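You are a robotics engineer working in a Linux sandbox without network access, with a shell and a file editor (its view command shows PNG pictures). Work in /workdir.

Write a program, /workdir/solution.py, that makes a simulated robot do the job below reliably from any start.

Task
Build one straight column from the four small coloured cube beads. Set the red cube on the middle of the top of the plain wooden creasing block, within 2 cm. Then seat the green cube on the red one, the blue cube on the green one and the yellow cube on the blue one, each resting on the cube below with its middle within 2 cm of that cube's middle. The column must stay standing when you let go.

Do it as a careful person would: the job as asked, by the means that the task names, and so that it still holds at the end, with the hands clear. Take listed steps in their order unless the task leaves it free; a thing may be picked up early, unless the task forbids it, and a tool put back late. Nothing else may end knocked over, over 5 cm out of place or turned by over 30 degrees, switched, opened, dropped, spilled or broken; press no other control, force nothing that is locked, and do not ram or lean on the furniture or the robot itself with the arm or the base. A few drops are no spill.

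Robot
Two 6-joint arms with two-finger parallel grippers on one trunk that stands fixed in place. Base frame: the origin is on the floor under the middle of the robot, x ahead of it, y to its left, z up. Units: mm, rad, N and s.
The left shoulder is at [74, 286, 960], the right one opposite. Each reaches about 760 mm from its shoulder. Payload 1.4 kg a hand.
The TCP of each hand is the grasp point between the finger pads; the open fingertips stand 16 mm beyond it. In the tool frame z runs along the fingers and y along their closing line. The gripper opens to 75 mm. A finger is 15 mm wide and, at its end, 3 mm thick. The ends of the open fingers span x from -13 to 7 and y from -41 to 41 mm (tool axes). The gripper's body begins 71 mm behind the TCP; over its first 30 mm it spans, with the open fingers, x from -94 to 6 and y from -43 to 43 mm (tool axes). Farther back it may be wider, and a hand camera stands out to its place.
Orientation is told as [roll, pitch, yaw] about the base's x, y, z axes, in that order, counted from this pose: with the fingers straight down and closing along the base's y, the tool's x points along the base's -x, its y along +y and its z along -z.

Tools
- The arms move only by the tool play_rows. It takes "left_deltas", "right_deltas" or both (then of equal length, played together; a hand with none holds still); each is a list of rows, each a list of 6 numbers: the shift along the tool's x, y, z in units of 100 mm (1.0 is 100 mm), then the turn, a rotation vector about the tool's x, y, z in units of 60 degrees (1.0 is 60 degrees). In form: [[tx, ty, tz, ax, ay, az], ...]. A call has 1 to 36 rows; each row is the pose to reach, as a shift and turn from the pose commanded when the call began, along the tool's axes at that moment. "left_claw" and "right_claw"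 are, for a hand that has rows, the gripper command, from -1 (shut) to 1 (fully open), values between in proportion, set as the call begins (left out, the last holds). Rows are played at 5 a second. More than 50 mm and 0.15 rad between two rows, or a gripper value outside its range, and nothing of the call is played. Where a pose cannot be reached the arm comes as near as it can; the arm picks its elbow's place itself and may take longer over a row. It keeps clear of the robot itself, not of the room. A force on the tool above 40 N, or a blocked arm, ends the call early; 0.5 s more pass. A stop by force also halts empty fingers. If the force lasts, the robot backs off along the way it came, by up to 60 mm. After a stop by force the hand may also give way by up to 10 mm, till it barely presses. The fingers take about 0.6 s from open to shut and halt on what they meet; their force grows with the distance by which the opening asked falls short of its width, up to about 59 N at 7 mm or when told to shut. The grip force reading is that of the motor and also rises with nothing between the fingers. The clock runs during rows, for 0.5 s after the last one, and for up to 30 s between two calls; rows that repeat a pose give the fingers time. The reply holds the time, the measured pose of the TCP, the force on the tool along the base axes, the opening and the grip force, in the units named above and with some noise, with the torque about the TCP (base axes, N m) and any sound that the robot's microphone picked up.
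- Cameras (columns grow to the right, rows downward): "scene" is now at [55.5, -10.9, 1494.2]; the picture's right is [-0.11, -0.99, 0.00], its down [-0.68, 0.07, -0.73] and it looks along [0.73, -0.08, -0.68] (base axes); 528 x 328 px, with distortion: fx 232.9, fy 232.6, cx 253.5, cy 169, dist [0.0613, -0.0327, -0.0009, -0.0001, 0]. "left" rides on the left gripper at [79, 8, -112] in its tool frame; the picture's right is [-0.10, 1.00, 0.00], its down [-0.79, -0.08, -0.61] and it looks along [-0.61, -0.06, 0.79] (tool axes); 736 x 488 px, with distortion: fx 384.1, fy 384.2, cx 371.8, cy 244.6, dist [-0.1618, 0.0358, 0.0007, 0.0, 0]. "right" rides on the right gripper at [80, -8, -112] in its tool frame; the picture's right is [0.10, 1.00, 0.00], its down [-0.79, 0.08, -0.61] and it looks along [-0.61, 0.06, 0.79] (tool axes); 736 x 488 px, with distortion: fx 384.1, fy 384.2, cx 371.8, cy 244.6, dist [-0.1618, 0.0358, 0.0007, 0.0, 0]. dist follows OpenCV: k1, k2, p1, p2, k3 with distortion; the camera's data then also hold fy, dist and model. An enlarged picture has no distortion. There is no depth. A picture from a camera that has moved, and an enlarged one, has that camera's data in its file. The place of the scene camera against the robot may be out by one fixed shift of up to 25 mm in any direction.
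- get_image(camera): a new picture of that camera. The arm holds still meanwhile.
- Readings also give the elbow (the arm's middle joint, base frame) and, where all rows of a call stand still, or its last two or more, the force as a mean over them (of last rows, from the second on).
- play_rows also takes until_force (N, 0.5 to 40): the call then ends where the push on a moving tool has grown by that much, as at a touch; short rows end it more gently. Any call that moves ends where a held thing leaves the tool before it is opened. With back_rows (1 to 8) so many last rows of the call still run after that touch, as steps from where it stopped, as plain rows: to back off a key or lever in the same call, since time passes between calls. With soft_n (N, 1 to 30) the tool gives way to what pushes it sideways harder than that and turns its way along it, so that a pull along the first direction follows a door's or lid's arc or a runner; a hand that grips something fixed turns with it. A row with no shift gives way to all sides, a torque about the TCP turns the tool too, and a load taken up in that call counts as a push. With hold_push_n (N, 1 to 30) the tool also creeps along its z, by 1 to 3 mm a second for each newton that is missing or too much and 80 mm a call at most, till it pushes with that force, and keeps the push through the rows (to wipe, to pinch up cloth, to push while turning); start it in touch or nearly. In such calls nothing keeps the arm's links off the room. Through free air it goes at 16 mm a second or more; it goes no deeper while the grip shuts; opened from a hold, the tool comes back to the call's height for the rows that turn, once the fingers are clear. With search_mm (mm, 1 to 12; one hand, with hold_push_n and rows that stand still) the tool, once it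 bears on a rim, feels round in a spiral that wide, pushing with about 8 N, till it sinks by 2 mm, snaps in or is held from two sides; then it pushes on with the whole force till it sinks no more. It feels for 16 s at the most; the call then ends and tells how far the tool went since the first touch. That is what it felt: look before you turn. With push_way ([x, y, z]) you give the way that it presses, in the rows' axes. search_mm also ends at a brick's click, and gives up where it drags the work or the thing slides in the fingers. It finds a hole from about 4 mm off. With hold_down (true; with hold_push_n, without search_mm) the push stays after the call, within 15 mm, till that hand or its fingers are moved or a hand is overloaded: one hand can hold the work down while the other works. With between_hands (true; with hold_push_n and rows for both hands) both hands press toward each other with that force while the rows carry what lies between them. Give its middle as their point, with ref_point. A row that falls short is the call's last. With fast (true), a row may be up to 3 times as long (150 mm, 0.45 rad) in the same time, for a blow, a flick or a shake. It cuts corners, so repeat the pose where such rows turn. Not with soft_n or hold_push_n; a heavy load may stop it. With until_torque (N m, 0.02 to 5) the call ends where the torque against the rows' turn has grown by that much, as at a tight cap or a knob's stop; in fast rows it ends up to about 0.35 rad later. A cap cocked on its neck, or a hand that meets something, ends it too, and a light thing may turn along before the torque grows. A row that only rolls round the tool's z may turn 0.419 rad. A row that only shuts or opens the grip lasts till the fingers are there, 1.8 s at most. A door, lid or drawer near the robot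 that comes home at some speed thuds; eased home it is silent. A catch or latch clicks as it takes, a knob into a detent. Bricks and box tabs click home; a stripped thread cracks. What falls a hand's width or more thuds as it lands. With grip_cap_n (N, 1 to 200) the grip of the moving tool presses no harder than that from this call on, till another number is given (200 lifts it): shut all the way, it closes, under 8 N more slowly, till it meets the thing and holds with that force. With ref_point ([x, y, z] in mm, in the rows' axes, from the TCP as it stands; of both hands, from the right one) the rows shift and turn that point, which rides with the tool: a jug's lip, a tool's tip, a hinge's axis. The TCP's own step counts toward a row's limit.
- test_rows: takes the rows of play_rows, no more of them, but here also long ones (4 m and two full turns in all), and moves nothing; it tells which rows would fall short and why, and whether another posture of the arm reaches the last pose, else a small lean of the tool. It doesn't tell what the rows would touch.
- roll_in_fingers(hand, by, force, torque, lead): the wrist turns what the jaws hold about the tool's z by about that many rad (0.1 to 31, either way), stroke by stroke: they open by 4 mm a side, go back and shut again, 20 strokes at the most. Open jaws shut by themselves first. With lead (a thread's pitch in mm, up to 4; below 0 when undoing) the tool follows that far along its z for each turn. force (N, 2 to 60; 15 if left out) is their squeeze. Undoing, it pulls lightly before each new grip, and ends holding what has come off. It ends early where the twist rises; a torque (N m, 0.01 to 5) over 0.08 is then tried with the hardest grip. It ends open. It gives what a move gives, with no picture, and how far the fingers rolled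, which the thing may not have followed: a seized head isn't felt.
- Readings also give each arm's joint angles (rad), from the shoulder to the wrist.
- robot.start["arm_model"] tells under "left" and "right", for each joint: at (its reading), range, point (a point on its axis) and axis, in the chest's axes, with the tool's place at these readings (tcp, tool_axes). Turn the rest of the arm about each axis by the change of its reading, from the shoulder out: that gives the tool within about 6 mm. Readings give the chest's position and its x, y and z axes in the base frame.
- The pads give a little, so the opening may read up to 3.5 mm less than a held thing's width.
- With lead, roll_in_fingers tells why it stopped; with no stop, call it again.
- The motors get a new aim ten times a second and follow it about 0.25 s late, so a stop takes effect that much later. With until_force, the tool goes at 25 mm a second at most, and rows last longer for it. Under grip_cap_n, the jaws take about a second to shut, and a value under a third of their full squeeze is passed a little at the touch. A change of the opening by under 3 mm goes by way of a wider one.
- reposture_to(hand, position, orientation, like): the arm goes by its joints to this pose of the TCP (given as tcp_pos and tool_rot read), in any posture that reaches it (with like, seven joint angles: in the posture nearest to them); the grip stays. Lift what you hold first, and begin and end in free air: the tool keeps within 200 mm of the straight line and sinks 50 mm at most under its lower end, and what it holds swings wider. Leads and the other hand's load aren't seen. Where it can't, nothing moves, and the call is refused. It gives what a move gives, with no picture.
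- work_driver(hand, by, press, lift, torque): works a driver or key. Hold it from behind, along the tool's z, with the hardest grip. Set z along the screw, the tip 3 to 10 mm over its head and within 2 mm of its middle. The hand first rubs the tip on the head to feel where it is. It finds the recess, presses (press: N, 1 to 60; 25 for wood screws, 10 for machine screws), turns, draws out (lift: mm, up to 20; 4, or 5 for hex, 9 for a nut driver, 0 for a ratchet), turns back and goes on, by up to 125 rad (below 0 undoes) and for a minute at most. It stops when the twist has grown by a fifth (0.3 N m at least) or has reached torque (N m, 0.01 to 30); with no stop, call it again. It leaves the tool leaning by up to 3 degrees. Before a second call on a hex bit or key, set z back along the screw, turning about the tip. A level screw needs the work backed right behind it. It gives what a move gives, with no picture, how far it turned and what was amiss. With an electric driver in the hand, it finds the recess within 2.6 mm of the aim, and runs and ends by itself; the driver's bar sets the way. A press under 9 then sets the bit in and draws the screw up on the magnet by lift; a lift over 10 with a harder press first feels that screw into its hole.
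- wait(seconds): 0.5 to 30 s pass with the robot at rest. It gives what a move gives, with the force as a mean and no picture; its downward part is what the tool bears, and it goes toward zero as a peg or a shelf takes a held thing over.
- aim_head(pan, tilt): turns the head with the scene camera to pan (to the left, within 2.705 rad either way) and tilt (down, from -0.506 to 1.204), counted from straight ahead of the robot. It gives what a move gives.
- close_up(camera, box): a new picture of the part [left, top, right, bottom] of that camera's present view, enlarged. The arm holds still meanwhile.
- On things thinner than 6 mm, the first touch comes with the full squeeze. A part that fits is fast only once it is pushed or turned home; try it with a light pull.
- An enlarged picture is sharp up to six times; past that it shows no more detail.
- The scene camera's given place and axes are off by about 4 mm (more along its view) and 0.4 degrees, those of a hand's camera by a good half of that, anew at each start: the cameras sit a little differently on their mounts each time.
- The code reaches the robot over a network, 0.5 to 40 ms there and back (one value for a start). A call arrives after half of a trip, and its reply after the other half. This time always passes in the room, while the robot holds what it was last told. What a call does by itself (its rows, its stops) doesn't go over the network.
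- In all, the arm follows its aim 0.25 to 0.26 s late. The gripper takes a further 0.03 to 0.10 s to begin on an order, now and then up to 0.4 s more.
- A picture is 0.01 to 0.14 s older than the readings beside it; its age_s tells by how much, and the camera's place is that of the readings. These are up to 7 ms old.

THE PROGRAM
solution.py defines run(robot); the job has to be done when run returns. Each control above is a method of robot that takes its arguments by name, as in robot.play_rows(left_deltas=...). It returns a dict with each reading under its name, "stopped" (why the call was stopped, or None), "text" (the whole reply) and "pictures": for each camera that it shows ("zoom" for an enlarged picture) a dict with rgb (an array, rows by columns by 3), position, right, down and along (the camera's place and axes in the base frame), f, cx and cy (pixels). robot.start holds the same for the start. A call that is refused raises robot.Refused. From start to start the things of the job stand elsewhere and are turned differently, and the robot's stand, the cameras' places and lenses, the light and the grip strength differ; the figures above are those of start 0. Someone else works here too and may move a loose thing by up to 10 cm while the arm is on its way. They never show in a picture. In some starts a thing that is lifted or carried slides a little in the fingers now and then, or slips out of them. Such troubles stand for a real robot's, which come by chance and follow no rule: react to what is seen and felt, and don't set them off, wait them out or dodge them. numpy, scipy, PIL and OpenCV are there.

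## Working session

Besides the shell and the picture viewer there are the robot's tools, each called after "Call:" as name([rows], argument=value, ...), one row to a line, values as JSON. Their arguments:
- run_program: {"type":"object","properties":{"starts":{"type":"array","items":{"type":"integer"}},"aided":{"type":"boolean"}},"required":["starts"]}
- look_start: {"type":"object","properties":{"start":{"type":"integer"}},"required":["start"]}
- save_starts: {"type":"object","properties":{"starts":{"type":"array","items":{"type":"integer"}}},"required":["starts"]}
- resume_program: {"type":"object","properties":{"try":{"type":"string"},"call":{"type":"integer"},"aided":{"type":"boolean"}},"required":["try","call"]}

Start 0 reads:
time_s: 0.0
left_tcp_pos: [270.0, 34.9, 964.5]
left_tool_rot: [-0.008, 0.0, -0.003]
left_contact_force: [0.0, -0.2, -1.2]
left_ft_torque: [-0.02, 0.01, -0.03]
left_finger_gap: 75.0
left_grip_force: 0.1
left_joint angles: [0.805, 0.363, 0.0, 1.457, 1.316, 1.564, 0.801]
left_elbow: [138.0, 217.8, 1207.3]
right_tcp_pos: [310.7, -243.6, 962.4]
right_tool_rot: [0.01, -0.005, 0.0]
right_contact_force: [-0.1, -0.5, 0.3]
right_ft_torque: [0.02, -0.03, 0.01]
right_finger_gap: 75.2
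right_grip_force: 0.0
right_joint angles: [0.185, 0.101, 0.0, 1.787, 1.246, 1.562, 0.185]
right_elbow: [106.3, -291.6, 1221.4]
chest position: [0.0, -0.1, 960.1]
chest axes: [[1.0, -0.0002, 0.0], [0.0002, 1.0, 0.0], [0.0, 0.0, 1.0]]
head pan, tilt: [-0.106, 0.749]
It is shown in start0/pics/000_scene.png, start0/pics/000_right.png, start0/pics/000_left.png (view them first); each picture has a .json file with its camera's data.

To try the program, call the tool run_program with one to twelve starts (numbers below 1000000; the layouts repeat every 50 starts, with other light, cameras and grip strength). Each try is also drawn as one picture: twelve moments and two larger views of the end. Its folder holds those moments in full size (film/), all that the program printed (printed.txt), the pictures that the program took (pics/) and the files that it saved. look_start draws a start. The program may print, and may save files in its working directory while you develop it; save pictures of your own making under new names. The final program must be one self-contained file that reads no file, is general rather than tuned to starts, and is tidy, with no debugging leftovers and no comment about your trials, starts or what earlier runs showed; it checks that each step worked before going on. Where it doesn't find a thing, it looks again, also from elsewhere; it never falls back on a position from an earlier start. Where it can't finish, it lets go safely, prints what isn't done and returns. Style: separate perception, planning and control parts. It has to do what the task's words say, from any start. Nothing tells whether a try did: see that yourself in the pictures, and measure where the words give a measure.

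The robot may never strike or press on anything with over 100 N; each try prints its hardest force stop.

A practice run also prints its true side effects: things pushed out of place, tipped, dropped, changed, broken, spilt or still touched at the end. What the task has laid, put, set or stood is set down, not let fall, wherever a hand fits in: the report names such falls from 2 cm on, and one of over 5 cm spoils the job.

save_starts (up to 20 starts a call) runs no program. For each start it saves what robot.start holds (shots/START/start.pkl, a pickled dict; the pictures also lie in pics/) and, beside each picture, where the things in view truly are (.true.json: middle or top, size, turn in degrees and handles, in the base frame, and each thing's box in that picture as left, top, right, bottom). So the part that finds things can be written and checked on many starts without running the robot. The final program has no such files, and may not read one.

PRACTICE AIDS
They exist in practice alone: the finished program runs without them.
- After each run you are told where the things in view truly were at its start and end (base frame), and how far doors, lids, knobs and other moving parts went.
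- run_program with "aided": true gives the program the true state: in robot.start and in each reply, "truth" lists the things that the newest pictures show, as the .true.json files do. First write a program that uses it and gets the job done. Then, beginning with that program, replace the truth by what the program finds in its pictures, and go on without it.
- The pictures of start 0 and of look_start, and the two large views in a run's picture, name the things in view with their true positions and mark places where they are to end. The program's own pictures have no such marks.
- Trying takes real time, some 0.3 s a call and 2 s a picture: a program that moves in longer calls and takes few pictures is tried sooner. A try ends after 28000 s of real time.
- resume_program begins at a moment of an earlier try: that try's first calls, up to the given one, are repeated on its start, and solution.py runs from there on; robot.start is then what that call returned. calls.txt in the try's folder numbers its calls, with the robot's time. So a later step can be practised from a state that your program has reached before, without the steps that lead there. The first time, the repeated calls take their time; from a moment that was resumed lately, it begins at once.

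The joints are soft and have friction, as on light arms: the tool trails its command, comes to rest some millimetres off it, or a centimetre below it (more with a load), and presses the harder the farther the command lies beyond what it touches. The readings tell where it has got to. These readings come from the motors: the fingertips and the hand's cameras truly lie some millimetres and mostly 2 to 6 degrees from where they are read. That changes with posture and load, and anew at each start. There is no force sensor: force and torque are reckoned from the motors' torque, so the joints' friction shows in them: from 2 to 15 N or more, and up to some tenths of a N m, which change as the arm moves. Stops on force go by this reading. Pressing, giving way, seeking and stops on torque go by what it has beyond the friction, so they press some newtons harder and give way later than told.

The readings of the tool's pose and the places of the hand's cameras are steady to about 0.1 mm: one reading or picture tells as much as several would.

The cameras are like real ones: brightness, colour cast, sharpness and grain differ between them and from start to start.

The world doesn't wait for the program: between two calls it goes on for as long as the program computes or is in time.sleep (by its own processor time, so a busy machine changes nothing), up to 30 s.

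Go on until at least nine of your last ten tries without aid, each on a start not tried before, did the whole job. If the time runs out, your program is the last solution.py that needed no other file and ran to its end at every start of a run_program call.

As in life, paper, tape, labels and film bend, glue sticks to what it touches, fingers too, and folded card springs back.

```bash
cd /workdir; ls -laR . | head -50; cat start0/pics/*.json; nproc; free -g; python3 -c "import sys, numpy, scipy, cv2, PIL; print(sys.version, numpy.__version__, scipy.__version__, cv2.__version__)"
```

```text
.:
total 16
drwxr-xr-x  4 agent agent 4096 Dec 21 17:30 .
drwxr-xr-x 22 root  root  4096 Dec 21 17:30 ..
drwxr-xr-x  2 agent agent 4096 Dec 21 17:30 pics
drwxr-xr-x  3 agent agent 4096 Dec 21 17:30 start0

./pics:
total 8
drwxr-xr-x 2 agent agent 4096 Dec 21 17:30 .
drwxr-xr-x 4 agent agent 4096 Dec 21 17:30 ..

./start0:
total 12
drwxr-xr-x 3 agent agent 4096 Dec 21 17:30 .
drwxr-xr-x 4 agent agent 4096 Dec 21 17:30 ..
drwxr-xr-x 2 agent agent 4096 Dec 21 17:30 pics

./start0/pics:
total 1104
drwxr-xr-x 2 agent agent   4096 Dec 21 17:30 .
drwxr-xr-x 3 agent agent   4096 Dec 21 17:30 ..
-rw-r--r-- 1 agent agent    270 Jan  1  1970 000_left.json
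-rw-r--r-- 1 agent agent 459007 Jan  1  1970 000_left.png
-rw-r--r-- 1 agent agent    272 Jan  1  1970 000_right.json
-rw-r--r-- 1 agent agent 422404 Jan  1  1970 000_right.png
-rw-r--r-- 1 agent agent    275 Jan  1  1970 000_scene.json
-rw-r--r-- 1 agent agent 220818 Jan  1  1970 000_scene.png
{"position": [191.2, 43.3, 1076.3], "right": [0.1004, 0.995, -0.0096], "down": [0.7859, -0.0733, 0.614], "along": [0.6101, -0.0692, -0.7892], "f": 384.1, "cx": 371.8, "cy": 244.6, "fy": 384.2, "dist": [-0.1618, 0.0358, 0.0007, 0.0, 0], "model": "radial", "age_s": 0.032}{"position": [230.5, -252.3, 1073.1], "right": [-0.0976, 0.9952, 0.0082], "down": [0.7821, 0.0716, 0.6191], "along": [0.6155, 0.0668, -0.7853], "f": 384.1, "cx": 371.8, "cy": 244.6, "fy": 384.2, "dist": [-0.1618, 0.0358, 0.0007, 0.0, 0], "model": "radial", "age_s": 0.026}{"position": [55.5, -10.9, 1494.2], "right": [-0.1073, -0.9942, 0.0], "down": [-0.6769, 0.073, -0.7325], "along": [0.7282, -0.0786, -0.6808], "f": 232.9, "cx": 253.5, "cy": 169.0, "fy": 232.6, "dist": [0.0613, -0.0327, -0.0009, -0.0001, 0], "model": "radial", "age_s": 0.034}2
               total        used        free      shared  buff/cache   available
Mem:               3           0           3           0           0           3
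Swap:              0           0           0
3.13.15 (main, Aug  5 2026, 12:25:43) [GCC 15.3.0] 2.3.5 1.16.1 4.12.0
```

View /workdir/start0/pics/000_scene.png

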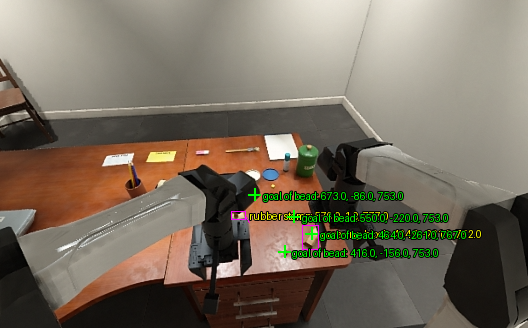

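View /workdir/start0/pics/000_right.png

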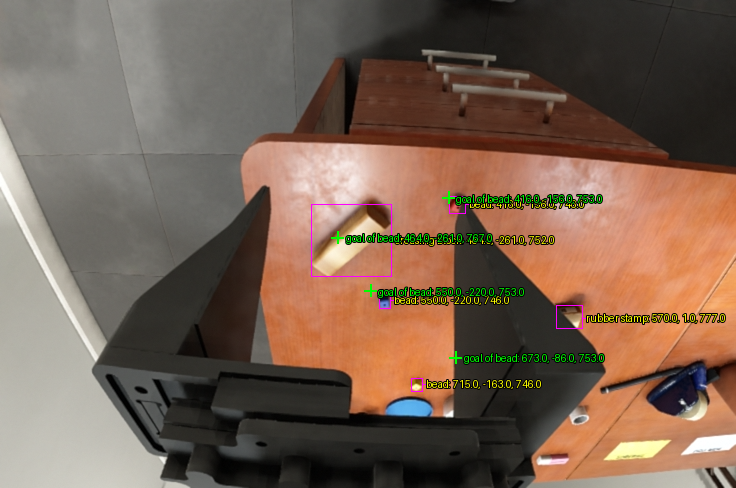

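View /workdir/start0/pics/000_left.png

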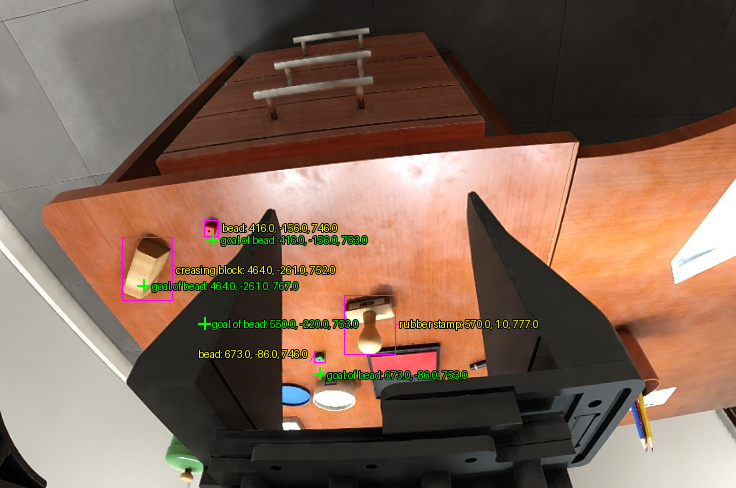

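Call:
save_starts(starts=[0,1,2,3,4,5,6,7,8,9,10,11,12,13,14,15,16,17,18,19])

```text
shots/0: start.pkl, pics/000_scene.true.json, pics/000_right.true.json, pics/000_left.true.json
shots/1: start.pkl, pics/000_scene.true.json, pics/000_right.true.json, pics/000_left.true.json
shots/2: start.pkl, pics/000_scene.true.json, pics/000_right.true.json, pics/000_left.true.json
shots/3: start.pkl, pics/000_scene.true.json, pics/000_right.true.json, pics/000_left.true.json
shots/4: start.pkl, pics/000_scene.true.json, pics/000_right.true.json, pics/000_left.true.json
shots/5: start.pkl, pics/000_scene.true.json, pics/000_right.true.json, pics/000_left.true.json
shots/6: start.pkl, pics/000_scene.true.json, pics/000_right.true.json, pics/000_left.true.json
shots/7: start.pkl, pics/000_scene.true.json, pics/000_right.true.json, pics/000_left.true.json
shots/8: start.pkl, pics/000_scene.true.json, pics/000_right.true.json, pics/000_left.true.json
shots/9: start.pkl, pics/000_scene.true.json, pics/000_right.true.json, pics/000_left.true.json
shots/10: start.pkl, pics/000_scene.true.json, pics/000_right.true.json, pics/000_left.true.json
shots/11: start.pkl, pics/000_scene.true.json, pics/000_right.true.json, pics/000_left.true.json
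shots/12: start.pkl, pics/000_scene.true.json, pics/000_right.true.json, pics/000_left.true.json
shots/13: start.pkl, pics/000_scene.true.json, pics/000_right.true.json, pics/000_left.true.json
shots/14: start.pkl, pics/000_scene.true.json, pics/000_right.true.json, pics/000_left.true.json
shots/15: start.pkl, pics/000_scene.true.json, pics/000_right.true.json, pics/000_left.true.json
shots/16: start.pkl, pics/000_scene.true.json, pics/000_right.true.json, pics/000_left.true.json
shots/17: start.pkl, pics/000_scene.true.json, pics/000_right.true.json, pics/000_left.true.json
shots/18: start.pkl, pics/000_scene.true.json, pics/000_right.true.json, pics/000_left.true.json
shots/19: start.pkl, pics/000_scene.true.json, pics/000_right.true.json, pics/000_left.true.json
```

```bash
cd /workdir; ls shots/0 shots/0/pics; for c in scene right left; do cat shots/0/pics/000_$c.true.json; echo; done; python3 -c "
import pickle
s=pickle.load(open('shots/0/start.pkl','rb'))
for k,v in s.items():
    if k=='pictures':
        for c,p in v.items(): print(c,{kk:(vv if kk!='rgb' else vv.shape) for kk,vv in p.items()})
    else: print(k,repr(v))
"
```

```text
shots/0:
pics
start.pkl

shots/0/pics:
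000_left.json
000_left.png
000_left.true.json
000_right.json
000_right.png
000_right.true.json
000_scene.json
000_scene.png
000_scene.true.json
{"time_s": 0.0, "things": [{"name": "bead", "centre": [416.0, -156.0, 746.0], "size": [12.0, 12.0, 12.0], "yaw": -24.0, "tilt": 0, "foot_top_z": [740.0, 752.0]}, {"name": "creasing block", "centre": [464.0, -261.0, 752.0], "size": [85.0, 34.0, 24.0], "yaw": 138.0, "tilt": 0, "foot_top_z": [740.0, 764.0], "box": [302, 225, 318, 249]}, {"name": "bead", "centre": [673.0, -86.0, 746.0], "size": [12.0, 12.0, 12.0], "yaw": -69.0, "tilt": 0, "foot_top_z": [740.0, 752.0]}, {"name": "bead", "centre": [550.0, -220.0, 746.0], "size": [12.0, 12.0, 12.0], "yaw": 102.0, "tilt": 0, "foot_top_z": [740.0, 752.0]}, {"name": "bead", "centre": [715.0, -163.0, 746.0], "size": [12.0, 12.0, 12.0], "yaw": -126.0, "tilt": 0, "foot_top_z": [740.0, 752.0]}, {"name": "rubber stamp", "centre": [570.0, 1.0, 777.0], "size": [60.0, 30.0, 74.0], "yaw": -82.0, "tilt": 0, "foot_top_z": [740.0, 814.0], "box": [231, 211, 245, 219]}]}
{"time_s": 0.0, "things": [{"name": "bead", "centre": [416.0, -156.0, 746.0], "size": [12.0, 12.0, 12.0], "yaw": -24.0, "tilt": 0, "foot_top_z": [740.0, 752.0], "box": [449, 196, 465, 213]}, {"name": "creasing block", "centre": [464.0, -261.0, 752.0], "size": [85.0, 34.0, 24.0], "yaw": 138.0, "tilt": 0, "foot_top_z": [740.0, 764.0], "box": [311, 204, 391, 276]}, {"name": "bead", "centre": [673.0, -86.0, 746.0], "size": [12.0, 12.0, 12.0], "yaw": -69.0, "tilt": 0, "foot_top_z": [740.0, 752.0]}, {"name": "bead", "centre": [550.0, -220.0, 746.0], "size": [12.0, 12.0, 12.0], "yaw": 102.0, "tilt": 0, "foot_top_z": [740.0, 752.0], "box": [379, 294, 390, 308]}, {"name": "bead", "centre": [715.0, -163.0, 746.0], "size": [12.0, 12.0, 12.0], "yaw":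 -126.0, "tilt": 0, "foot_top_z": [740.0, 752.0], "box": [411, 378, 422, 391]}, {"name": "rubber stamp", "centre": [570.0, 1.0, 777.0], "size": [60.0, 30.0, 74.0], "yaw": -82.0, "tilt": 0, "foot_top_z": [740.0, 814.0], "box": [556, 305, 582, 328]}]}
{"time_s": 0.0, "things": [{"name": "bead", "centre": [416.0, -156.0, 746.0], "size": [12.0, 12.0, 12.0], "yaw": -24.0, "tilt": 0, "foot_top_z": [740.0, 752.0], "box": [204, 220, 218, 236]}, {"name": "creasing block", "centre": [464.0, -261.0, 752.0], "size": [85.0, 34.0, 24.0], "yaw": 138.0, "tilt": 0, "foot_top_z": [740.0, 764.0], "box": [122, 237, 172, 300]}, {"name": "bead", "centre": [673.0, -86.0, 746.0], "size": [12.0, 12.0, 12.0], "yaw": -69.0, "tilt": 0, "foot_top_z": [740.0, 752.0], "box": [314, 351, 325, 362]}, {"name": "bead", "centre": [550.0, -220.0, 746.0], "size": [12.0, 12.0, 12.0], "yaw": 102.0, "tilt": 0, "foot_top_z": [740.0, 752.0]}, {"name": "bead", "centre": [715.0, -163.0, 746.0], "size": [12.0, 12.0, 12.0], "yaw": -126.0, "tilt": 0, "foot_top_z": [740.0, 752.0]}, {"name": "rubber stamp", "centre": [570.0, 1.0, 777.0], "size": [60.0, 30.0, 74.0], "yaw": -82.0, "tilt": 0, "foot_top_z": [740.0, 814.0], "box": [344, 295, 395, 354]}]}
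stopped None
text 'time_s: 0.0\nleft_tcp_pos: [270.0, 34.9, 964.5]\nleft_tool_rot: [-0.008, 0.0, -0.003]\nleft_contact_force: [0.0, -0.2, -1.2]\nleft_ft_torque: [-0.02, 0.01, -0.03]\nleft_finger_gap: 75.0\nleft_grip_force: 0.1\nleft_joint angles: [0.805, 0.363, 0.0, 1.457, 1.316, 1.564, 0.801]\nleft_elbow: [138.0, 217.8, 1207.3]\nright_tcp_pos: [310.7, -243.6, 962.4]\nright_tool_rot: [0.01, -0.005, 0.0]\nright_contact_force: [-0.1, -0.5, 0.3]\nright_ft_torque: [0.02, -0.03, 0.01]\nright_finger_gap: 75.2\nright_grip_force: 0.0\nright_joint angles: [0.185, 0.101, 0.0, 1.787, 1.246, 1.562, 0.185]\nright_elbow: [106.3, -291.6, 1221.4]\nchest position: [0.0, -0.1, 960.1]\nchest axes: [[1.0, -0.0002, 0.0], [0.0002, 1.0, 0.0], [0.0, 0.0, 1.0]]\nhead pan, tilt: [-0.106, 0.749]'
time_s 0.0
left_tcp_pos [270.0, 34.9, 964.5]
left_tool_rot [-0.008, 0.0, -0.003]
left_contact_force [0.0, -0.2, -1.2]
left_ft_torque [-0.02, 0.01, -0.03]
left_finger_gap 75.0
left_grip_force 0.1
left_joint angles [0.805, 0.363, 0.0, 1.457, 1.316, 1.564, 0.801]
left_elbow [138.0, 217.8, 1207.3]
right_tcp_pos [310.7, -243.6, 962.4]
right_tool_rot [0.01, -0.005, 0.0]
right_contact_force [-0.1, -0.5, 0.3]
right_ft_torque [0.02, -0.03, 0.01]
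right_finger_gap 75.2
right_grip_force 0.0
right_joint angles [0.185, 0.101, 0.0, 1.787, 1.246, 1.562, 0.185]
right_elbow [106.3, -291.6, 1221.4]
chest position [0.0, -0.1, 960.1]
chest axes [[1.0, -0.0002, 0.0], [0.0002, 1.0, 0.0], [0.0, 0.0, 1.0]]
head pan, tilt [-0.106, 0.749]
scene {'position': array([  55.5,  -10.9, 1494.2]), 'right': array([-0.1073, -0.9942,  0.    ]), 'down': array([-0.6769,  0.073 , -0.7325]), 'along': array([ 0.7282, -0.0786, -0.6808]), 'f': 232.9, 'cx': 253.5, 'cy': 169.0, 'fy': 232.6, 'dist': array([ 0.0613, -0.0327, -0.0009, -0.0001,  0.    ]), 'model': 'radial', 'age_s': 0.034, 'rgb': (328, 528, 3)}
right {'position': array([ 230.5, -252.3, 1073.1]), 'right': array([-0.0976,  0.9952,  0.0082]), 'down': array([0.7821, 0.0716, 0.6191]), 'along': array([ 0.6155,  0.0668, -0.7853]), 'f': 384.1, 'cx': 371.8, 'cy': 244.6, 'fy': 384.2, 'dist': array([-0.1618,  0.0358,  0.0007,  0.    ,  0.    ]), 'model': 'radial', 'age_s': 0.026, 'rgb': (488, 736, 3)}
left {'position': array([ 191.2,   43.3, 1076.3]), 'right': array([ 0.1004,  0.995 , -0.0096]), 'down': array([ 0.7859, -0.0733,  0.614 ]), 'along': array([ 0.6101, -0.0692, -0.7892]), 'f': 384.1, 'cx': 371.8, 'cy': 244.6, 'fy': 384.2, 'dist': array([-0.1618,  0.0358,  0.0007,  0.    ,  0.    ]), 'model': 'radial', 'age_s': 0.032, 'rgb': (488, 736, 3)}
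arm_model {'left': {'at': [0.80407, 0.36233, 0.0, 1.45735, 1.31598, 1.56469, 0.80093], 'range': [[-2.58309, 3.01942], [-1.53589, 2.05949], [0.0, 0.0], [0.03491, 3.05433], [-1.53589, 1.53589], [0.03491, 3.10669], [-2.05949, 2.05949]], 'point': [[60.0, 300.0, -40.9], [73.9, 285.6, 0.0], [73.9, 285.6, 0.0], [138.8, 218.2, 246.9], [313.8, 36.5, 244.7], [341.5, 7.8, 170.9], [314.1, 35.9, 135.4]], 'axis': [[0.0, 0.0, -1.0], [0.7202, 0.6937, 0.0], [0.0, 0.0, 0.0], [0.7202, 0.6937, 0.0], [0.7202, 0.6937, 0.0], [0.6937, -0.7202, 0.006], [0.0003, 0.0086, 1.0]], 'slides': [False, False, False, False, False, False, False], 'tcp': [270.0, 34.9, 4.4], 'tool_axes': [[-1.0, 0.0033, 0.0003], [0.0033, 1.0, -0.0086], [-0.0003, -0.0086, -1.0]]}, 'right': {'at': [0.185, 0.1014, 0.0, 1.78704, 1.24547, 1.56224, 0.18518], 'range': [[-2.58309, 3.01942], [-1.53589, 2.05949], [0.0, 0.0], [0.03491, 3.05433], [-1.53589, 1.53589], [0.03491, 3.10669], [-2.05949, 2.05949]], 'point': [[60.0, -300.0, -40.9], [79.7, -296.3, 0.0], [79.7, -296.3, 0.0], [105.9, -291.4, 262.6], [353.1, -245.1, 243.1], [392.5, -237.8, 169.4], [353.9, -244.7, 133.8]], 'axis': [[0.0, 0.0, 1.0], [-0.184, 0.9829, 0.0], [0.0, 0.0, 0.0], [-0.184, 0.9829, 0.0], [-0.184, 0.9829, 0.0], [-0.9829, -0.184, -0.0077], [0.006, 0.0099, -0.9999]], 'slides': [False, False, False, False, False, False, False], 'tcp': [310.7, -243.4, 2.6], 'tool_axes': [[-1.0, 0.0001, -0.006], [0.0, 1.0, 0.0099], [0.006, 0.0099, -0.9999]]}}
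```

Call:
save_starts(starts=[20,21,22,23,24,25,26,27,28,29,30,31,32,33,34,35,36,37,38,39])

```text
shots/20: start.pkl, pics/000_scene.true.json, pics/000_right.true.json, pics/000_left.true.json
shots/21: start.pkl, pics/000_scene.true.json, pics/000_right.true.json, pics/000_left.true.json
shots/22: start.pkl, pics/000_scene.true.json, pics/000_right.true.json, pics/000_left.true.json
shots/23: start.pkl, pics/000_scene.true.json, pics/000_right.true.json, pics/000_left.true.json
shots/24: start.pkl, pics/000_scene.true.json, pics/000_right.true.json, pics/000_left.true.json
shots/25: start.pkl, pics/000_scene.true.json, pics/000_right.true.json, pics/000_left.true.json
shots/26: start.pkl, pics/000_scene.true.json, pics/000_right.true.json, pics/000_left.true.json
shots/27: start.pkl, pics/000_scene.true.json, pics/000_right.true.json, pics/000_left.true.json
shots/28: start.pkl, pics/000_scene.true.json, pics/000_right.true.json, pics/000_left.true.json
shots/29: start.pkl, pics/000_scene.true.json, pics/000_right.true.json, pics/000_left.true.json
shots/30: start.pkl, pics/000_scene.true.json, pics/000_right.true.json, pics/000_left.true.json
shots/31: start.pkl, pics/000_scene.true.json, pics/000_right.true.json, pics/000_left.true.json
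shots/32: start.pkl, pics/000_scene.true.json, pics/000_right.true.json, pics/000_left.true.json
shots/33: start.pkl, pics/000_scene.true.json, pics/000_right.true.json, pics/000_left.true.json
shots/34: start.pkl, pics/000_scene.true.json, pics/000_right.true.json, pics/000_left.true.json
shots/35: start.pkl, pics/000_scene.true.json, pics/000_right.true.json, pics/000_left.true.json
shots/36: start.pkl, pics/000_scene.true.json, pics/000_right.true.json, pics/000_left.true.json
shots/37: start.pkl, pics/000_scene.true.json, pics/000_right.true.json, pics/000_left.true.json
shots/38: start.pkl, pics/000_scene.true.json, pics/000_right.true.json, pics/000_left.true.json
shots/39: start.pkl, pics/000_scene.true.json, pics/000_right.true.json, pics/000_left.true.json
```

```bash
cd /workdir; python3 -c "
import pickle,json
for i in range(40):
    s=pickle.load(open(f'shots/{i}/start.pkl','rb'))
    th={}
    for c in ['scene','left','right']:
        for t in json.load(open(f'shots/{i}/pics/000_{c}.true.json'))['things']:
            th[(t['name'],tuple(t['centre']))]=t
    print(i,'L',s['left_tcp_pos'],'R',s['right_tcp_pos'],'head',s['head pan, tilt'],'chest',s['chest position'], s['pictures']['scene']['position'])
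    print('    ',' | '.join(f\"{t['name']} {[int(x) for x in t['centre']]} {t['size'] if t['name']!='bead' else t['size'][0]} y{t['yaw']:.0f}\" for t in th.values()))
"
```

```text
0 L [270.0, 34.9, 964.5] R [310.7, -243.6, 962.4] head [-0.106, 0.749] chest [0.0, -0.1, 960.1] [  55.5  -10.9 1494.2]
     bead [416, -156, 746] 12.0 y-24 | creasing block [464, -261, 752] [85.0, 34.0, 24.0] y138 | bead [673, -86, 746] 12.0 y-69 | bead [550, -220, 746] 12.0 y102 | bead [715, -163, 746] 12.0 y-126 | rubber stamp [570, 1, 777] [60.0, 30.0, 74.0] y-82
1 L [306.7, 129.8, 1001.2] R [314.1, -108.4, 965.0] head [0.464, 1.011] chest [0.1, 0.1, 960.0] [  28.2   37.2 1469.9]
     bead [373, 174, 746] 12.0 y-145 | creasing block [459, 53, 752] [85.0, 34.0, 24.0] y172 | bead [442, -10, 746] 12.0 y-33 | bead [373, -105, 746] 12.0 y-104 | bead [515, 96, 746] 12.0 y23 | rubber stamp [470, 157, 777] [60.0, 30.0, 74.0] y-82 | ink pad [604, 90, 746] [110.0, 72.0, 13.0] y-90 | black pen [618, 254, 745] [10.0, 10.0, 126.0] y-158 | paste tub [670, -30, 755] [70.0, 68.0, 30.0] y-90 | pen cap [596, 309, 745] [10.0, 10.0, 40.0] y-158 | sticker tin lid [695, -272, 868] [85.0, 85.0, 44.0] y-80 | paste tub lid [692, -115, 743] [75.0, 75.0, 7.0] y-90 | tape spool [633, 339, 784] [24.0, 24.0, 36.0] y-20 | tape roll [629, 340, 783] [60.0, 51.0, 19.0] y-20 | glue stick [715, -190, 785] [25.0, 25.0, 90.0] y-80
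2 L [270.1, -33.3, 960.4] R [274.1, -402.7, 962.5] head [-0.038, 1.159] chest [-0.0, -0.0, 959.9] [  23.4   -2.6 1458.6]
     bead [313, -75, 746] 12.0 y-93 | creasing block [327, -250, 752] [85.0, 34.0, 24.0] y47 | bead [592, -271, 746] 12.0 y139 | bead [485, -351, 746] 12.0 y-169 | bead [617, -349, 746] 12.0 y49 | rubber stamp [470, -89, 777] [60.0, 30.0, 74.0] y-82 | ink pad [604, 40, 746] [110.0, 72.0, 13.0] y-90 | sticker tin lid [695, -322, 868] [85.0, 85.0, 44.0] y-80
3 L [268.1, 45.9, 995.2] R [327.0, -220.1, 990.8] head [-0.115, 1.087] chest [-0.2, -0.0, 960.0] [  29.6   -8.8 1463.7]
     bead [396, -61, 746] 12.0 y-74 | creasing block [476, -132, 752] [85.0, 34.0, 24.0] y-152 | bead [539, -60, 746] 12.0 y161 | bead [337, -149, 746] 12.0 y-145 | bead [410, -222, 746] 12.0 y106 | rubber stamp [470, -13, 777] [60.0, 30.0, 74.0] y-82 | sticker tin lid [695, -272, 868] [85.0, 85.0, 44.0] y-80 | ink pad [604, 90, 746] [110.0, 72.0, 13.0] y-90 | sticker tin [695, -272, 800] [80.0, 80.0, 120.0] y-80 | glue stick cap [715, -190, 822] [25.0, 25.0, 31.0] y-80 | glue stick [715, -190, 785] [25.0, 25.0, 90.0] y-80
4 L [352.8, 182.4, 922.7] R [257.5, -88.6, 1010.8] head [-0.173, 0.956] chest [-0.0, -0.1, 960.0] [  40.1  -14.9 1474.4]Traceback (most recent call last):
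  File "<string>", line 10, in <module>
    print('    ',' | '.join(f"{t['name']} {[int(x) for x in t['centre']]} {t['size'] if t['name']!='bead' else t['size'][0]} y{t['yaw']:.0f}" for t in th.values()))
                 ~~~~~~~~~~^^^^^^^^^^^^^^^^^^^^^^^^^^^^^^^^^^^^^^^^^^^^^^^^^^^^^^^^^^^^^^^^^^^^^^^^^^^^^^^^^^^^^^^^^^^^^^^^^^^^^^^^^^^^^^^^^^^^^^^^^^^^^^^^^^^^^^^^
  File "<string>", line 10, in <genexpr>
    print('    ',' | '.join(f"{t['name']} {[int(x) for x in t['centre']]} {t['size'] if t['name']!='bead' else t['size'][0]} y{t['yaw']:.0f}" for t in th.values()))
                                                                           ~^^^^^^^^
KeyError: 'size'
```

```bash
cd /workdir; mkdir -p dev; python3 -c "
import pickle,json,numpy as np,cv2
for k in range(0,40,20):
    ims=[pickle.load(open(f'shots/{i}/start.pkl','rb'))['pictures']['scene']['rgb'].copy() for i in range(k,k+20)]
    for j,im in enumerate(ims): cv2.putText(im,str(k+j),(5,25),0,0.9,(255,0,0),2)
    rows=[np.hstack(ims[r*4:r*4+4]) for r in range(5)]
    cv2.imwrite(f'dev/scenes{k}.png',np.vstack(rows)[:,:,::-1])
"
```

```text
(no output)
```

```bash
cd /workdir; python3 -c "
import pickle,json
for i in range(40):
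    s=pickle.load(open(f'shots/{i}/start.pkl','rb'))
    th={}
    for c in ['scene','left','right']:
        for t in json.load(open(f'shots/{i}/pics/000_{c}.true.json'))['things']:
            if 'size' not in t: 
                if i<8: print(t)
                continue
            th[(t['name'],tuple(t['centre']))]=t
    print(i,'L',[int(x) for x in s['left_tcp_pos']],'R',[int(x) for x in s['right_tcp_pos']],'chest',s['chest position'][2], 'beads',[ (int(t['centre'][0]),int(t['centre'][1])) for t in th.values() if t['name']=='bead'], set((t['size'][0],t['centre'][2]) for t in th.values() if t['name']=='bead'),[(t['centre'],t['size'],t['yaw']) for t in th.values() if t['name']=='creasing block'],[t['centre'][:2] for t in th.values() if t['name']=='rubber stamp'])
"
```

```text
0 L [270, 34, 964] R [310, -243, 962] chest 960.1 beads [(416, -156), (673, -86), (550, -220), (715, -163)] {(12.0, 746.0)} [([464.0, -261.0, 752.0], [85.0, 34.0, 24.0], 138.0)] [[570.0, 1.0]]
1 L [306, 129, 1001] R [314, -108, 965] chest 960.0 beads [(373, 174), (442, -10), (373, -105), (515, 96)] {(12.0, 746.0)} [([459.0, 53.0, 752.0], [85.0, 34.0, 24.0], 172.0)] [[470.0, 157.0]]
2 L [270, -33, 960] R [274, -402, 962] chest 959.9 beads [(313, -75), (592, -271), (485, -351), (617, -349)] {(12.0, 746.0)} [([327.0, -250.0, 752.0], [85.0, 34.0, 24.0], 47.0)] [[470.0, -89.0]]
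3 L [268, 45, 995] R [327, -220, 990] chest 960.0 beads [(396, -61), (539, -60), (337, -149), (410, -222)] {(12.0, 746.0)} [([476.0, -132.0, 752.0], [85.0, 34.0, 24.0], -152.0)] [[470.0, -13.0]]
{'name': 'ink pad lid', 'centre': [729.0, 90.0, 743.0], 'handles': [[768.0, 90.0, 746.0]], 'moves': 'turns', 'axis': [0.0, 1.0, 0.0], 'pivot': [691.0, 90.0, 748.0], 'now': 178.0, 'shut_open': [0.0, 178.0], 'box': [183, 130, 212, 147]}
{'name': 'folded note', 'centre': [421.0, 580.0, 744.0], 'corners': [[544.0, 490.0, 741.0], [403.0, 731.0, 741.0], [355.0, 704.0, 740.0], [350.0, 501.0, 741.0]], 'top_z': 761.0, 'box': [31, 194, 85, 264]}
{'name': 'ink pad lid', 'centre': [729.0, 90.0, 743.0], 'handles': [[768.0, 90.0, 746.0]], 'moves': 'turns', 'axis': [0.0, 1.0, 0.0], 'pivot': [691.0, 90.0, 748.0], 'now': 178.0, 'shut_open': [0.0, 178.0], 'box': [276, 375, 365, 419]}
{'name': 'folded note', 'centre': [421.0, 580.0, 744.0], 'corners': [[544.0, 490.0, 741.0], [403.0, 731.0, 741.0], [355.0, 704.0, 740.0], [350.0, 501.0, 741.0]], 'top_z': 761.0, 'box': [621, 19, 758, 243]}
{'name': 'ink pad lid', 'centre': [729.0, 90.0, 743.0], 'handles': [[768.0, 90.0, 746.0]], 'moves': 'turns', 'axis': [0.0, 1.0, 0.0], 'pivot': [691.0, 90.0, 748.0], 'now': 178.0, 'shut_open': [0.0, 178.0], 'box': [402, 339, 458, 368]}
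{'name': 'folded note', 'centre': [421.0, 580.0, 744.0], 'corners': [[544.0, 490.0, 741.0], [403.0, 731.0, 741.0], [355.0, 704.0, 740.0], [350.0, 501.0, 741.0]], 'top_z': 761.0, 'box': [684, 196, 758, 285]}
4 L [352, 182, 922] R [257, -88, 1010] chest 960.0 beads [(433, 134), (413, -47), (524, -6)] {(12.0, 746.0)} [([450.0, 201.0, 752.0], [85.0, 34.0, 24.0], -114.0)] [[520.0, 290.0]]
{'name': 'folded note', 'centre': [471.0, 580.0, 744.0], 'corners': [[594.0, 490.0, 741.0], [453.0, 731.0, 741.0], [406.0, 703.0, 740.0], [400.0, 501.0, 741.0]], 'top_z': 761.0, 'box': [80, 165, 160, 211]}
{'name': 'folded note', 'centre': [471.0, 580.0, 744.0], 'corners': [[594.0, 490.0, 741.0], [453.0, 731.0, 741.0], [406.0, 703.0, 740.0], [400.0, 501.0, 741.0]], 'top_z': 761.0, 'box': [405, 37, 696, 277]}
{'name': 'folded note', 'centre': [471.0, 580.0, 744.0], 'corners': [[594.0, 490.0, 741.0], [453.0, 731.0, 741.0], [406.0, 703.0, 740.0], [400.0, 501.0, 741.0]], 'top_z': 761.0}
5 L [381, 442, 919] R [338, -293, 982] chest 960.1 beads [(398, 48), (448, -88), (389, -211), (691, -292)] {(12.0, 746.0)} [([536.0, -160.0, 752.0], [85.0, 34.0, 24.0], 124.0)] []
6 L [268, 44, 948] R [338, -251, 942] chest 960.2 beads [(466, -63), (631, -211), (468, -221), (581, -182)] {(12.0, 746.0)} [([514.0, -50.0, 752.0], [85.0, 34.0, 24.0], -97.0)] [[570.0, 0.0]]
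{'name': 'folded note', 'centre': [471.0, 630.0, 744.0], 'corners': [[594.0, 540.0, 741.0], [453.0, 781.0, 741.0], [406.0, 753.0, 740.0], [400.0, 551.0, 741.0]], 'top_z': 761.0, 'box': [80, 182, 152, 230]}
{'name': 'folded note', 'centre': [471.0, 630.0, 744.0], 'corners': [[594.0, 540.0, 741.0], [453.0, 781.0, 741.0], [406.0, 753.0, 740.0], [400.0, 551.0, 741.0]], 'top_z': 761.0, 'box': [427, 80, 709, 303]}
{'name': 'folded note', 'centre': [471.0, 630.0, 744.0], 'corners': [[594.0, 540.0, 741.0], [453.0, 781.0, 741.0], [406.0, 753.0, 740.0], [400.0, 551.0, 741.0]], 'top_z': 761.0}
7 L [369, 468, 915] R [331, -214, 979] chest 959.8 beads [(431, -6), (545, -107), (527, -231), (646, -15)] {(12.0, 746.0)} [([422.0, -162.0, 752.0], [85.0, 34.0, 24.0], -108.0)] [[570.0, 50.0]]
8 L [374, 267, 957] R [265, -62, 959] chest 960.0 beads [(473, 242), (597, 175), (427, -71), (515, 107)] {(12.0, 746.0)} [([482.0, 16.0, 752.0], [85.0, 34.0, 24.0], 171.0)] [[520.0, 299.0]]
9 L [277, 440, 974] R [326, -222, 970] chest 959.8 beads [(470, 19), (474, 95), (322, -93), (640, -114)] {(12.0, 746.0)} [([502.0, -153.0, 752.0], [85.0, 34.0, 24.0], -76.0)] [[520.0, 70.0]]
10 L [345, 254, 919] R [271, -34, 920] chest 960.0 beads [(520, 240), (618, 199), (512, -93), (491, 3)] {(12.0, 746.0)} [([518.0, 147.0, 752.0], [85.0, 34.0, 24.0], -97.0)] [[570.0, 253.0]]
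11 L [298, 152, 973] R [307, -132, 964] chest 959.9 beads [(331, 214), (492, 102), (426, -137), (528, -43)] {(12.0, 746.0)} [([365.0, 57.0, 752.0], [85.0, 34.0, 24.0], 128.0)] [[470.0, 213.0]]
12 L [272, 31, 986] R [283, -274, 979] chest 959.9 beads [(418, -119), (630, -227), (526, -152), (478, -153)] {(12.0, 746.0)} [([519.0, -228.0, 752.0], [85.0, 34.0, 24.0], 21.0)] [[570.0, -5.0]]
13 L [292, 162, 989] R [302, -141, 966] chest 960.1 beads [(397, 21), (501, 77), (441, 13), (526, -58)] {(12.0, 746.0)} [([338.0, 3.0, 752.0], [85.0, 34.0, 24.0], -92.0)] [[551.0, 120.0]]
14 L [284, 429, 993] R [327, -220, 957] chest 960.0 beads [(480, 114), (691, -61), (416, -203), (535, -43)] {(12.0, 746.0)} [([537.0, -221.0, 752.0], [85.0, 34.0, 24.0], -169.0)] [[570.0, 18.0]]
15 L [291, 165, 1006] R [309, -125, 962] chest 960.0 beads [(300, 143), (403, 173), (360, -165), (484, -40)] {(12.0, 746.0)} [([426.0, 31.0, 752.0], [85.0, 34.0, 24.0], -135.0)] [[409.0, 120.0]]
16 L [330, 44, 916] R [285, -271, 1027] chest 960.0 beads [(368, -19), (427, -45), (292, -166), (375, -234)] {(12.0, 746.0)} [([431.0, -189.0, 752.0], [85.0, 34.0, 24.0], -61.0)] [[470.0, -22.0]]
17 L [323, 228, 955] R [272, -19, 945] chest 960.1 beads [(377, 174), (581, 173), (351, 50), (453, 13)] {(12.0, 746.0)} [([386.0, 133.0, 752.0], [85.0, 34.0, 24.0], -2.0)] [[520.0, 329.0]]
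18 L [322, 230, 989] R [270, -39, 967] chest 960.1 beads [(379, 174), (575, 129), (560, -9), (586, 84)] {(12.0, 746.0)} [([476.0, 72.0, 752.0], [85.0, 34.0, 24.0], -129.0)] [[570.0, 240.0]]
19 L [273, 11, 921] R [289, -268, 991] chest 959.8 beads [(392, -79), (464, -16), (383, -214), (496, -116)] {(12.0, 746.0)} [([458.0, -206.0, 752.0], [85.0, 34.0, 24.0], -110.0)] [[520.0, -17.0]]
20 L [365, 150, 921] R [257, -88, 1013] chest 960.1 beads [(366, 146), (491, 34), (457, -91), (390, -75)] {(12.0, 746.0)} [([376.0, 5.0, 752.0], [85.0, 34.0, 24.0], 35.0)] [[470.0, 103.0]]
21 L [359, 484, 916] R [315, -238, 971] chest 959.8 beads [(342, 91), (509, 57), (511, -171), (608, -192)] {(12.0, 746.0)} [([418.0, -141.0, 752.0], [85.0, 34.0, 24.0], -128.0)] []
22 L [274, 448, 952] R [395, -211, 920] chest 959.9 beads [(484, 154), (691, -27), (461, -208), (707, -67)] {(12.0, 746.0)} [([516.0, -68.0, 752.0], [85.0, 34.0, 24.0], 111.0)] [[570.0, 88.0]]
23 L [364, 150, 921] R [396, -178, 920] chest 960.2 beads [(401, 150), (409, 52), (538, -80)] {(12.0, 746.0)} [([420.0, -24.0, 752.0], [85.0, 34.0, 24.0], -39.0)] [[520.0, 213.0]]
24 L [303, 140, 957] R [309, -125, 999] chest 959.9 beads [(357, 105), (575, 90), (449, -169), (429, -107)] {(12.0, 746.0)} [([472.0, 47.0, 752.0], [85.0, 34.0, 24.0], 55.0)] [[520.0, 181.0]]
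25 L [274, -6, 922] R [257, -298, 1006] chest 960.0 beads [(345, -162), (474, -219), (354, -223), (593, -231)] {(12.0, 746.0)} [([424.0, -228.0, 752.0], [85.0, 34.0, 24.0], 72.0)] [[470.0, -71.0]]
26 L [297, 151, 986] R [315, -103, 957] chest 960.2 beads [(394, 250), (616, 15), (344, -18), (435, -9)] {(12.0, 746.0)} [([469.0, 67.0, 752.0], [85.0, 34.0, 24.0], 12.0)] [[520.0, 225.0]]
27 L [271, 27, 921] R [339, -263, 965] chest 959.9 beads [(308, 15), (518, -22), (283, -142), (472, -108)] {(12.0, 746.0)} [([379.0, -214.0, 752.0], [85.0, 34.0, 24.0], 98.0)] [[470.0, 46.0]]
28 L [343, 271, 922] R [259, -82, 1005] chest 959.9 beads [(407, 237), (510, 115), (391, -38), (460, -29)] {(12.0, 746.0)} [([461.0, 36.0, 752.0], [85.0, 34.0, 24.0], -147.0)] [[570.0, 156.0]]
29 L [402, 252, 920] R [260, -78, 998] chest 959.9 beads [(474, 122), (475, -157), (563, 46)] {(12.0, 746.0)} [([430.0, 48.0, 752.0], [85.0, 34.0, 24.0], -45.0)] [[570.0, 170.0]]
30 L [269, 33, 921] R [300, -254, 965] chest 960.0 beads [(472, -33), (273, -283), (547, -261)] {(12.0, 746.0)} [([332.0, -86.0, 752.0], [85.0, 34.0, 24.0], -149.0)] [[470.0, 23.0]]
31 L [302, 253, 1021] R [266, -55, 993] chest 960.1 beads [(364, 218), (592, 227), (490, -102), (555, 181)] {(12.0, 746.0)} [([412.0, 146.0, 752.0], [85.0, 34.0, 24.0], -162.0)] [[520.0, 246.0]]
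32 L [268, -52, 922] R [257, -347, 963] chest 960.0 beads [(278, -259), (534, -333), (294, -296), (442, -288)] {(12.0, 746.0)} [([317.0, -130.0, 752.0], [85.0, 34.0, 24.0], 170.0)] [[470.0, -102.0]]
33 L [269, 32, 989] R [337, -355, 984] chest 959.9 beads [(406, -194), (595, -40), (378, -143), (561, -359)] {(12.0, 746.0)} [([395.0, -59.0, 752.0], [85.0, 34.0, 24.0], 111.0)] [[470.0, -33.0]]
34 L [255, 100, 1014] R [299, -146, 983] chest 960.0 beads [(393, 150), (532, -127), (409, -169), (414, -111)] {(12.0, 746.0)} [([530.0, 33.0, 752.0], [85.0, 34.0, 24.0], 155.0)] [[520.0, 110.0]]
35 L [315, 235, 965] R [271, -16, 957] chest 960.1 beads [(446, 232), (448, 154), (393, 190), (596, -24)] {(12.0, 746.0)} [([466.0, 48.0, 752.0], [85.0, 34.0, 24.0], 151.0)] [[520.0, 292.0]]
36 L [368, 142, 921] R [369, -136, 920] chest 960.1 beads [(336, 48), (347, -180), (493, 59)] {(12.0, 746.0)} [([354.0, 185.0, 752.0], [85.0, 34.0, 24.0], -163.0)] [[470.0, 196.0]]
37 L [270, 451, 1004] R [302, -141, 992] chest 960.0 beads [(457, 87), (374, 39), (438, -159), (581, -84)] {(12.0, 746.0)} [([499.0, -1.0, 752.0], [85.0, 34.0, 24.0], 24.0)] [[487.0, 170.0]]
38 L [394, 169, 921] R [296, -150, 1016] chest 960.0 beads [(392, 133), (519, 47), (482, -121), (658, -206)] {(12.0, 746.0)} [([510.0, -43.0, 752.0], [85.0, 34.0, 24.0], -138.0)] [[570.0, 68.0]]
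39 L [325, 68, 921] R [285, -175, 1025] chest 959.9 beads [(404, -46), (418, -85), (396, -177), (554, -159)] {(12.0, 746.0)} [([325.0, 42.0, 752.0], [85.0, 34.0, 24.0], -61.0)] [[418.0, 70.0]]
```

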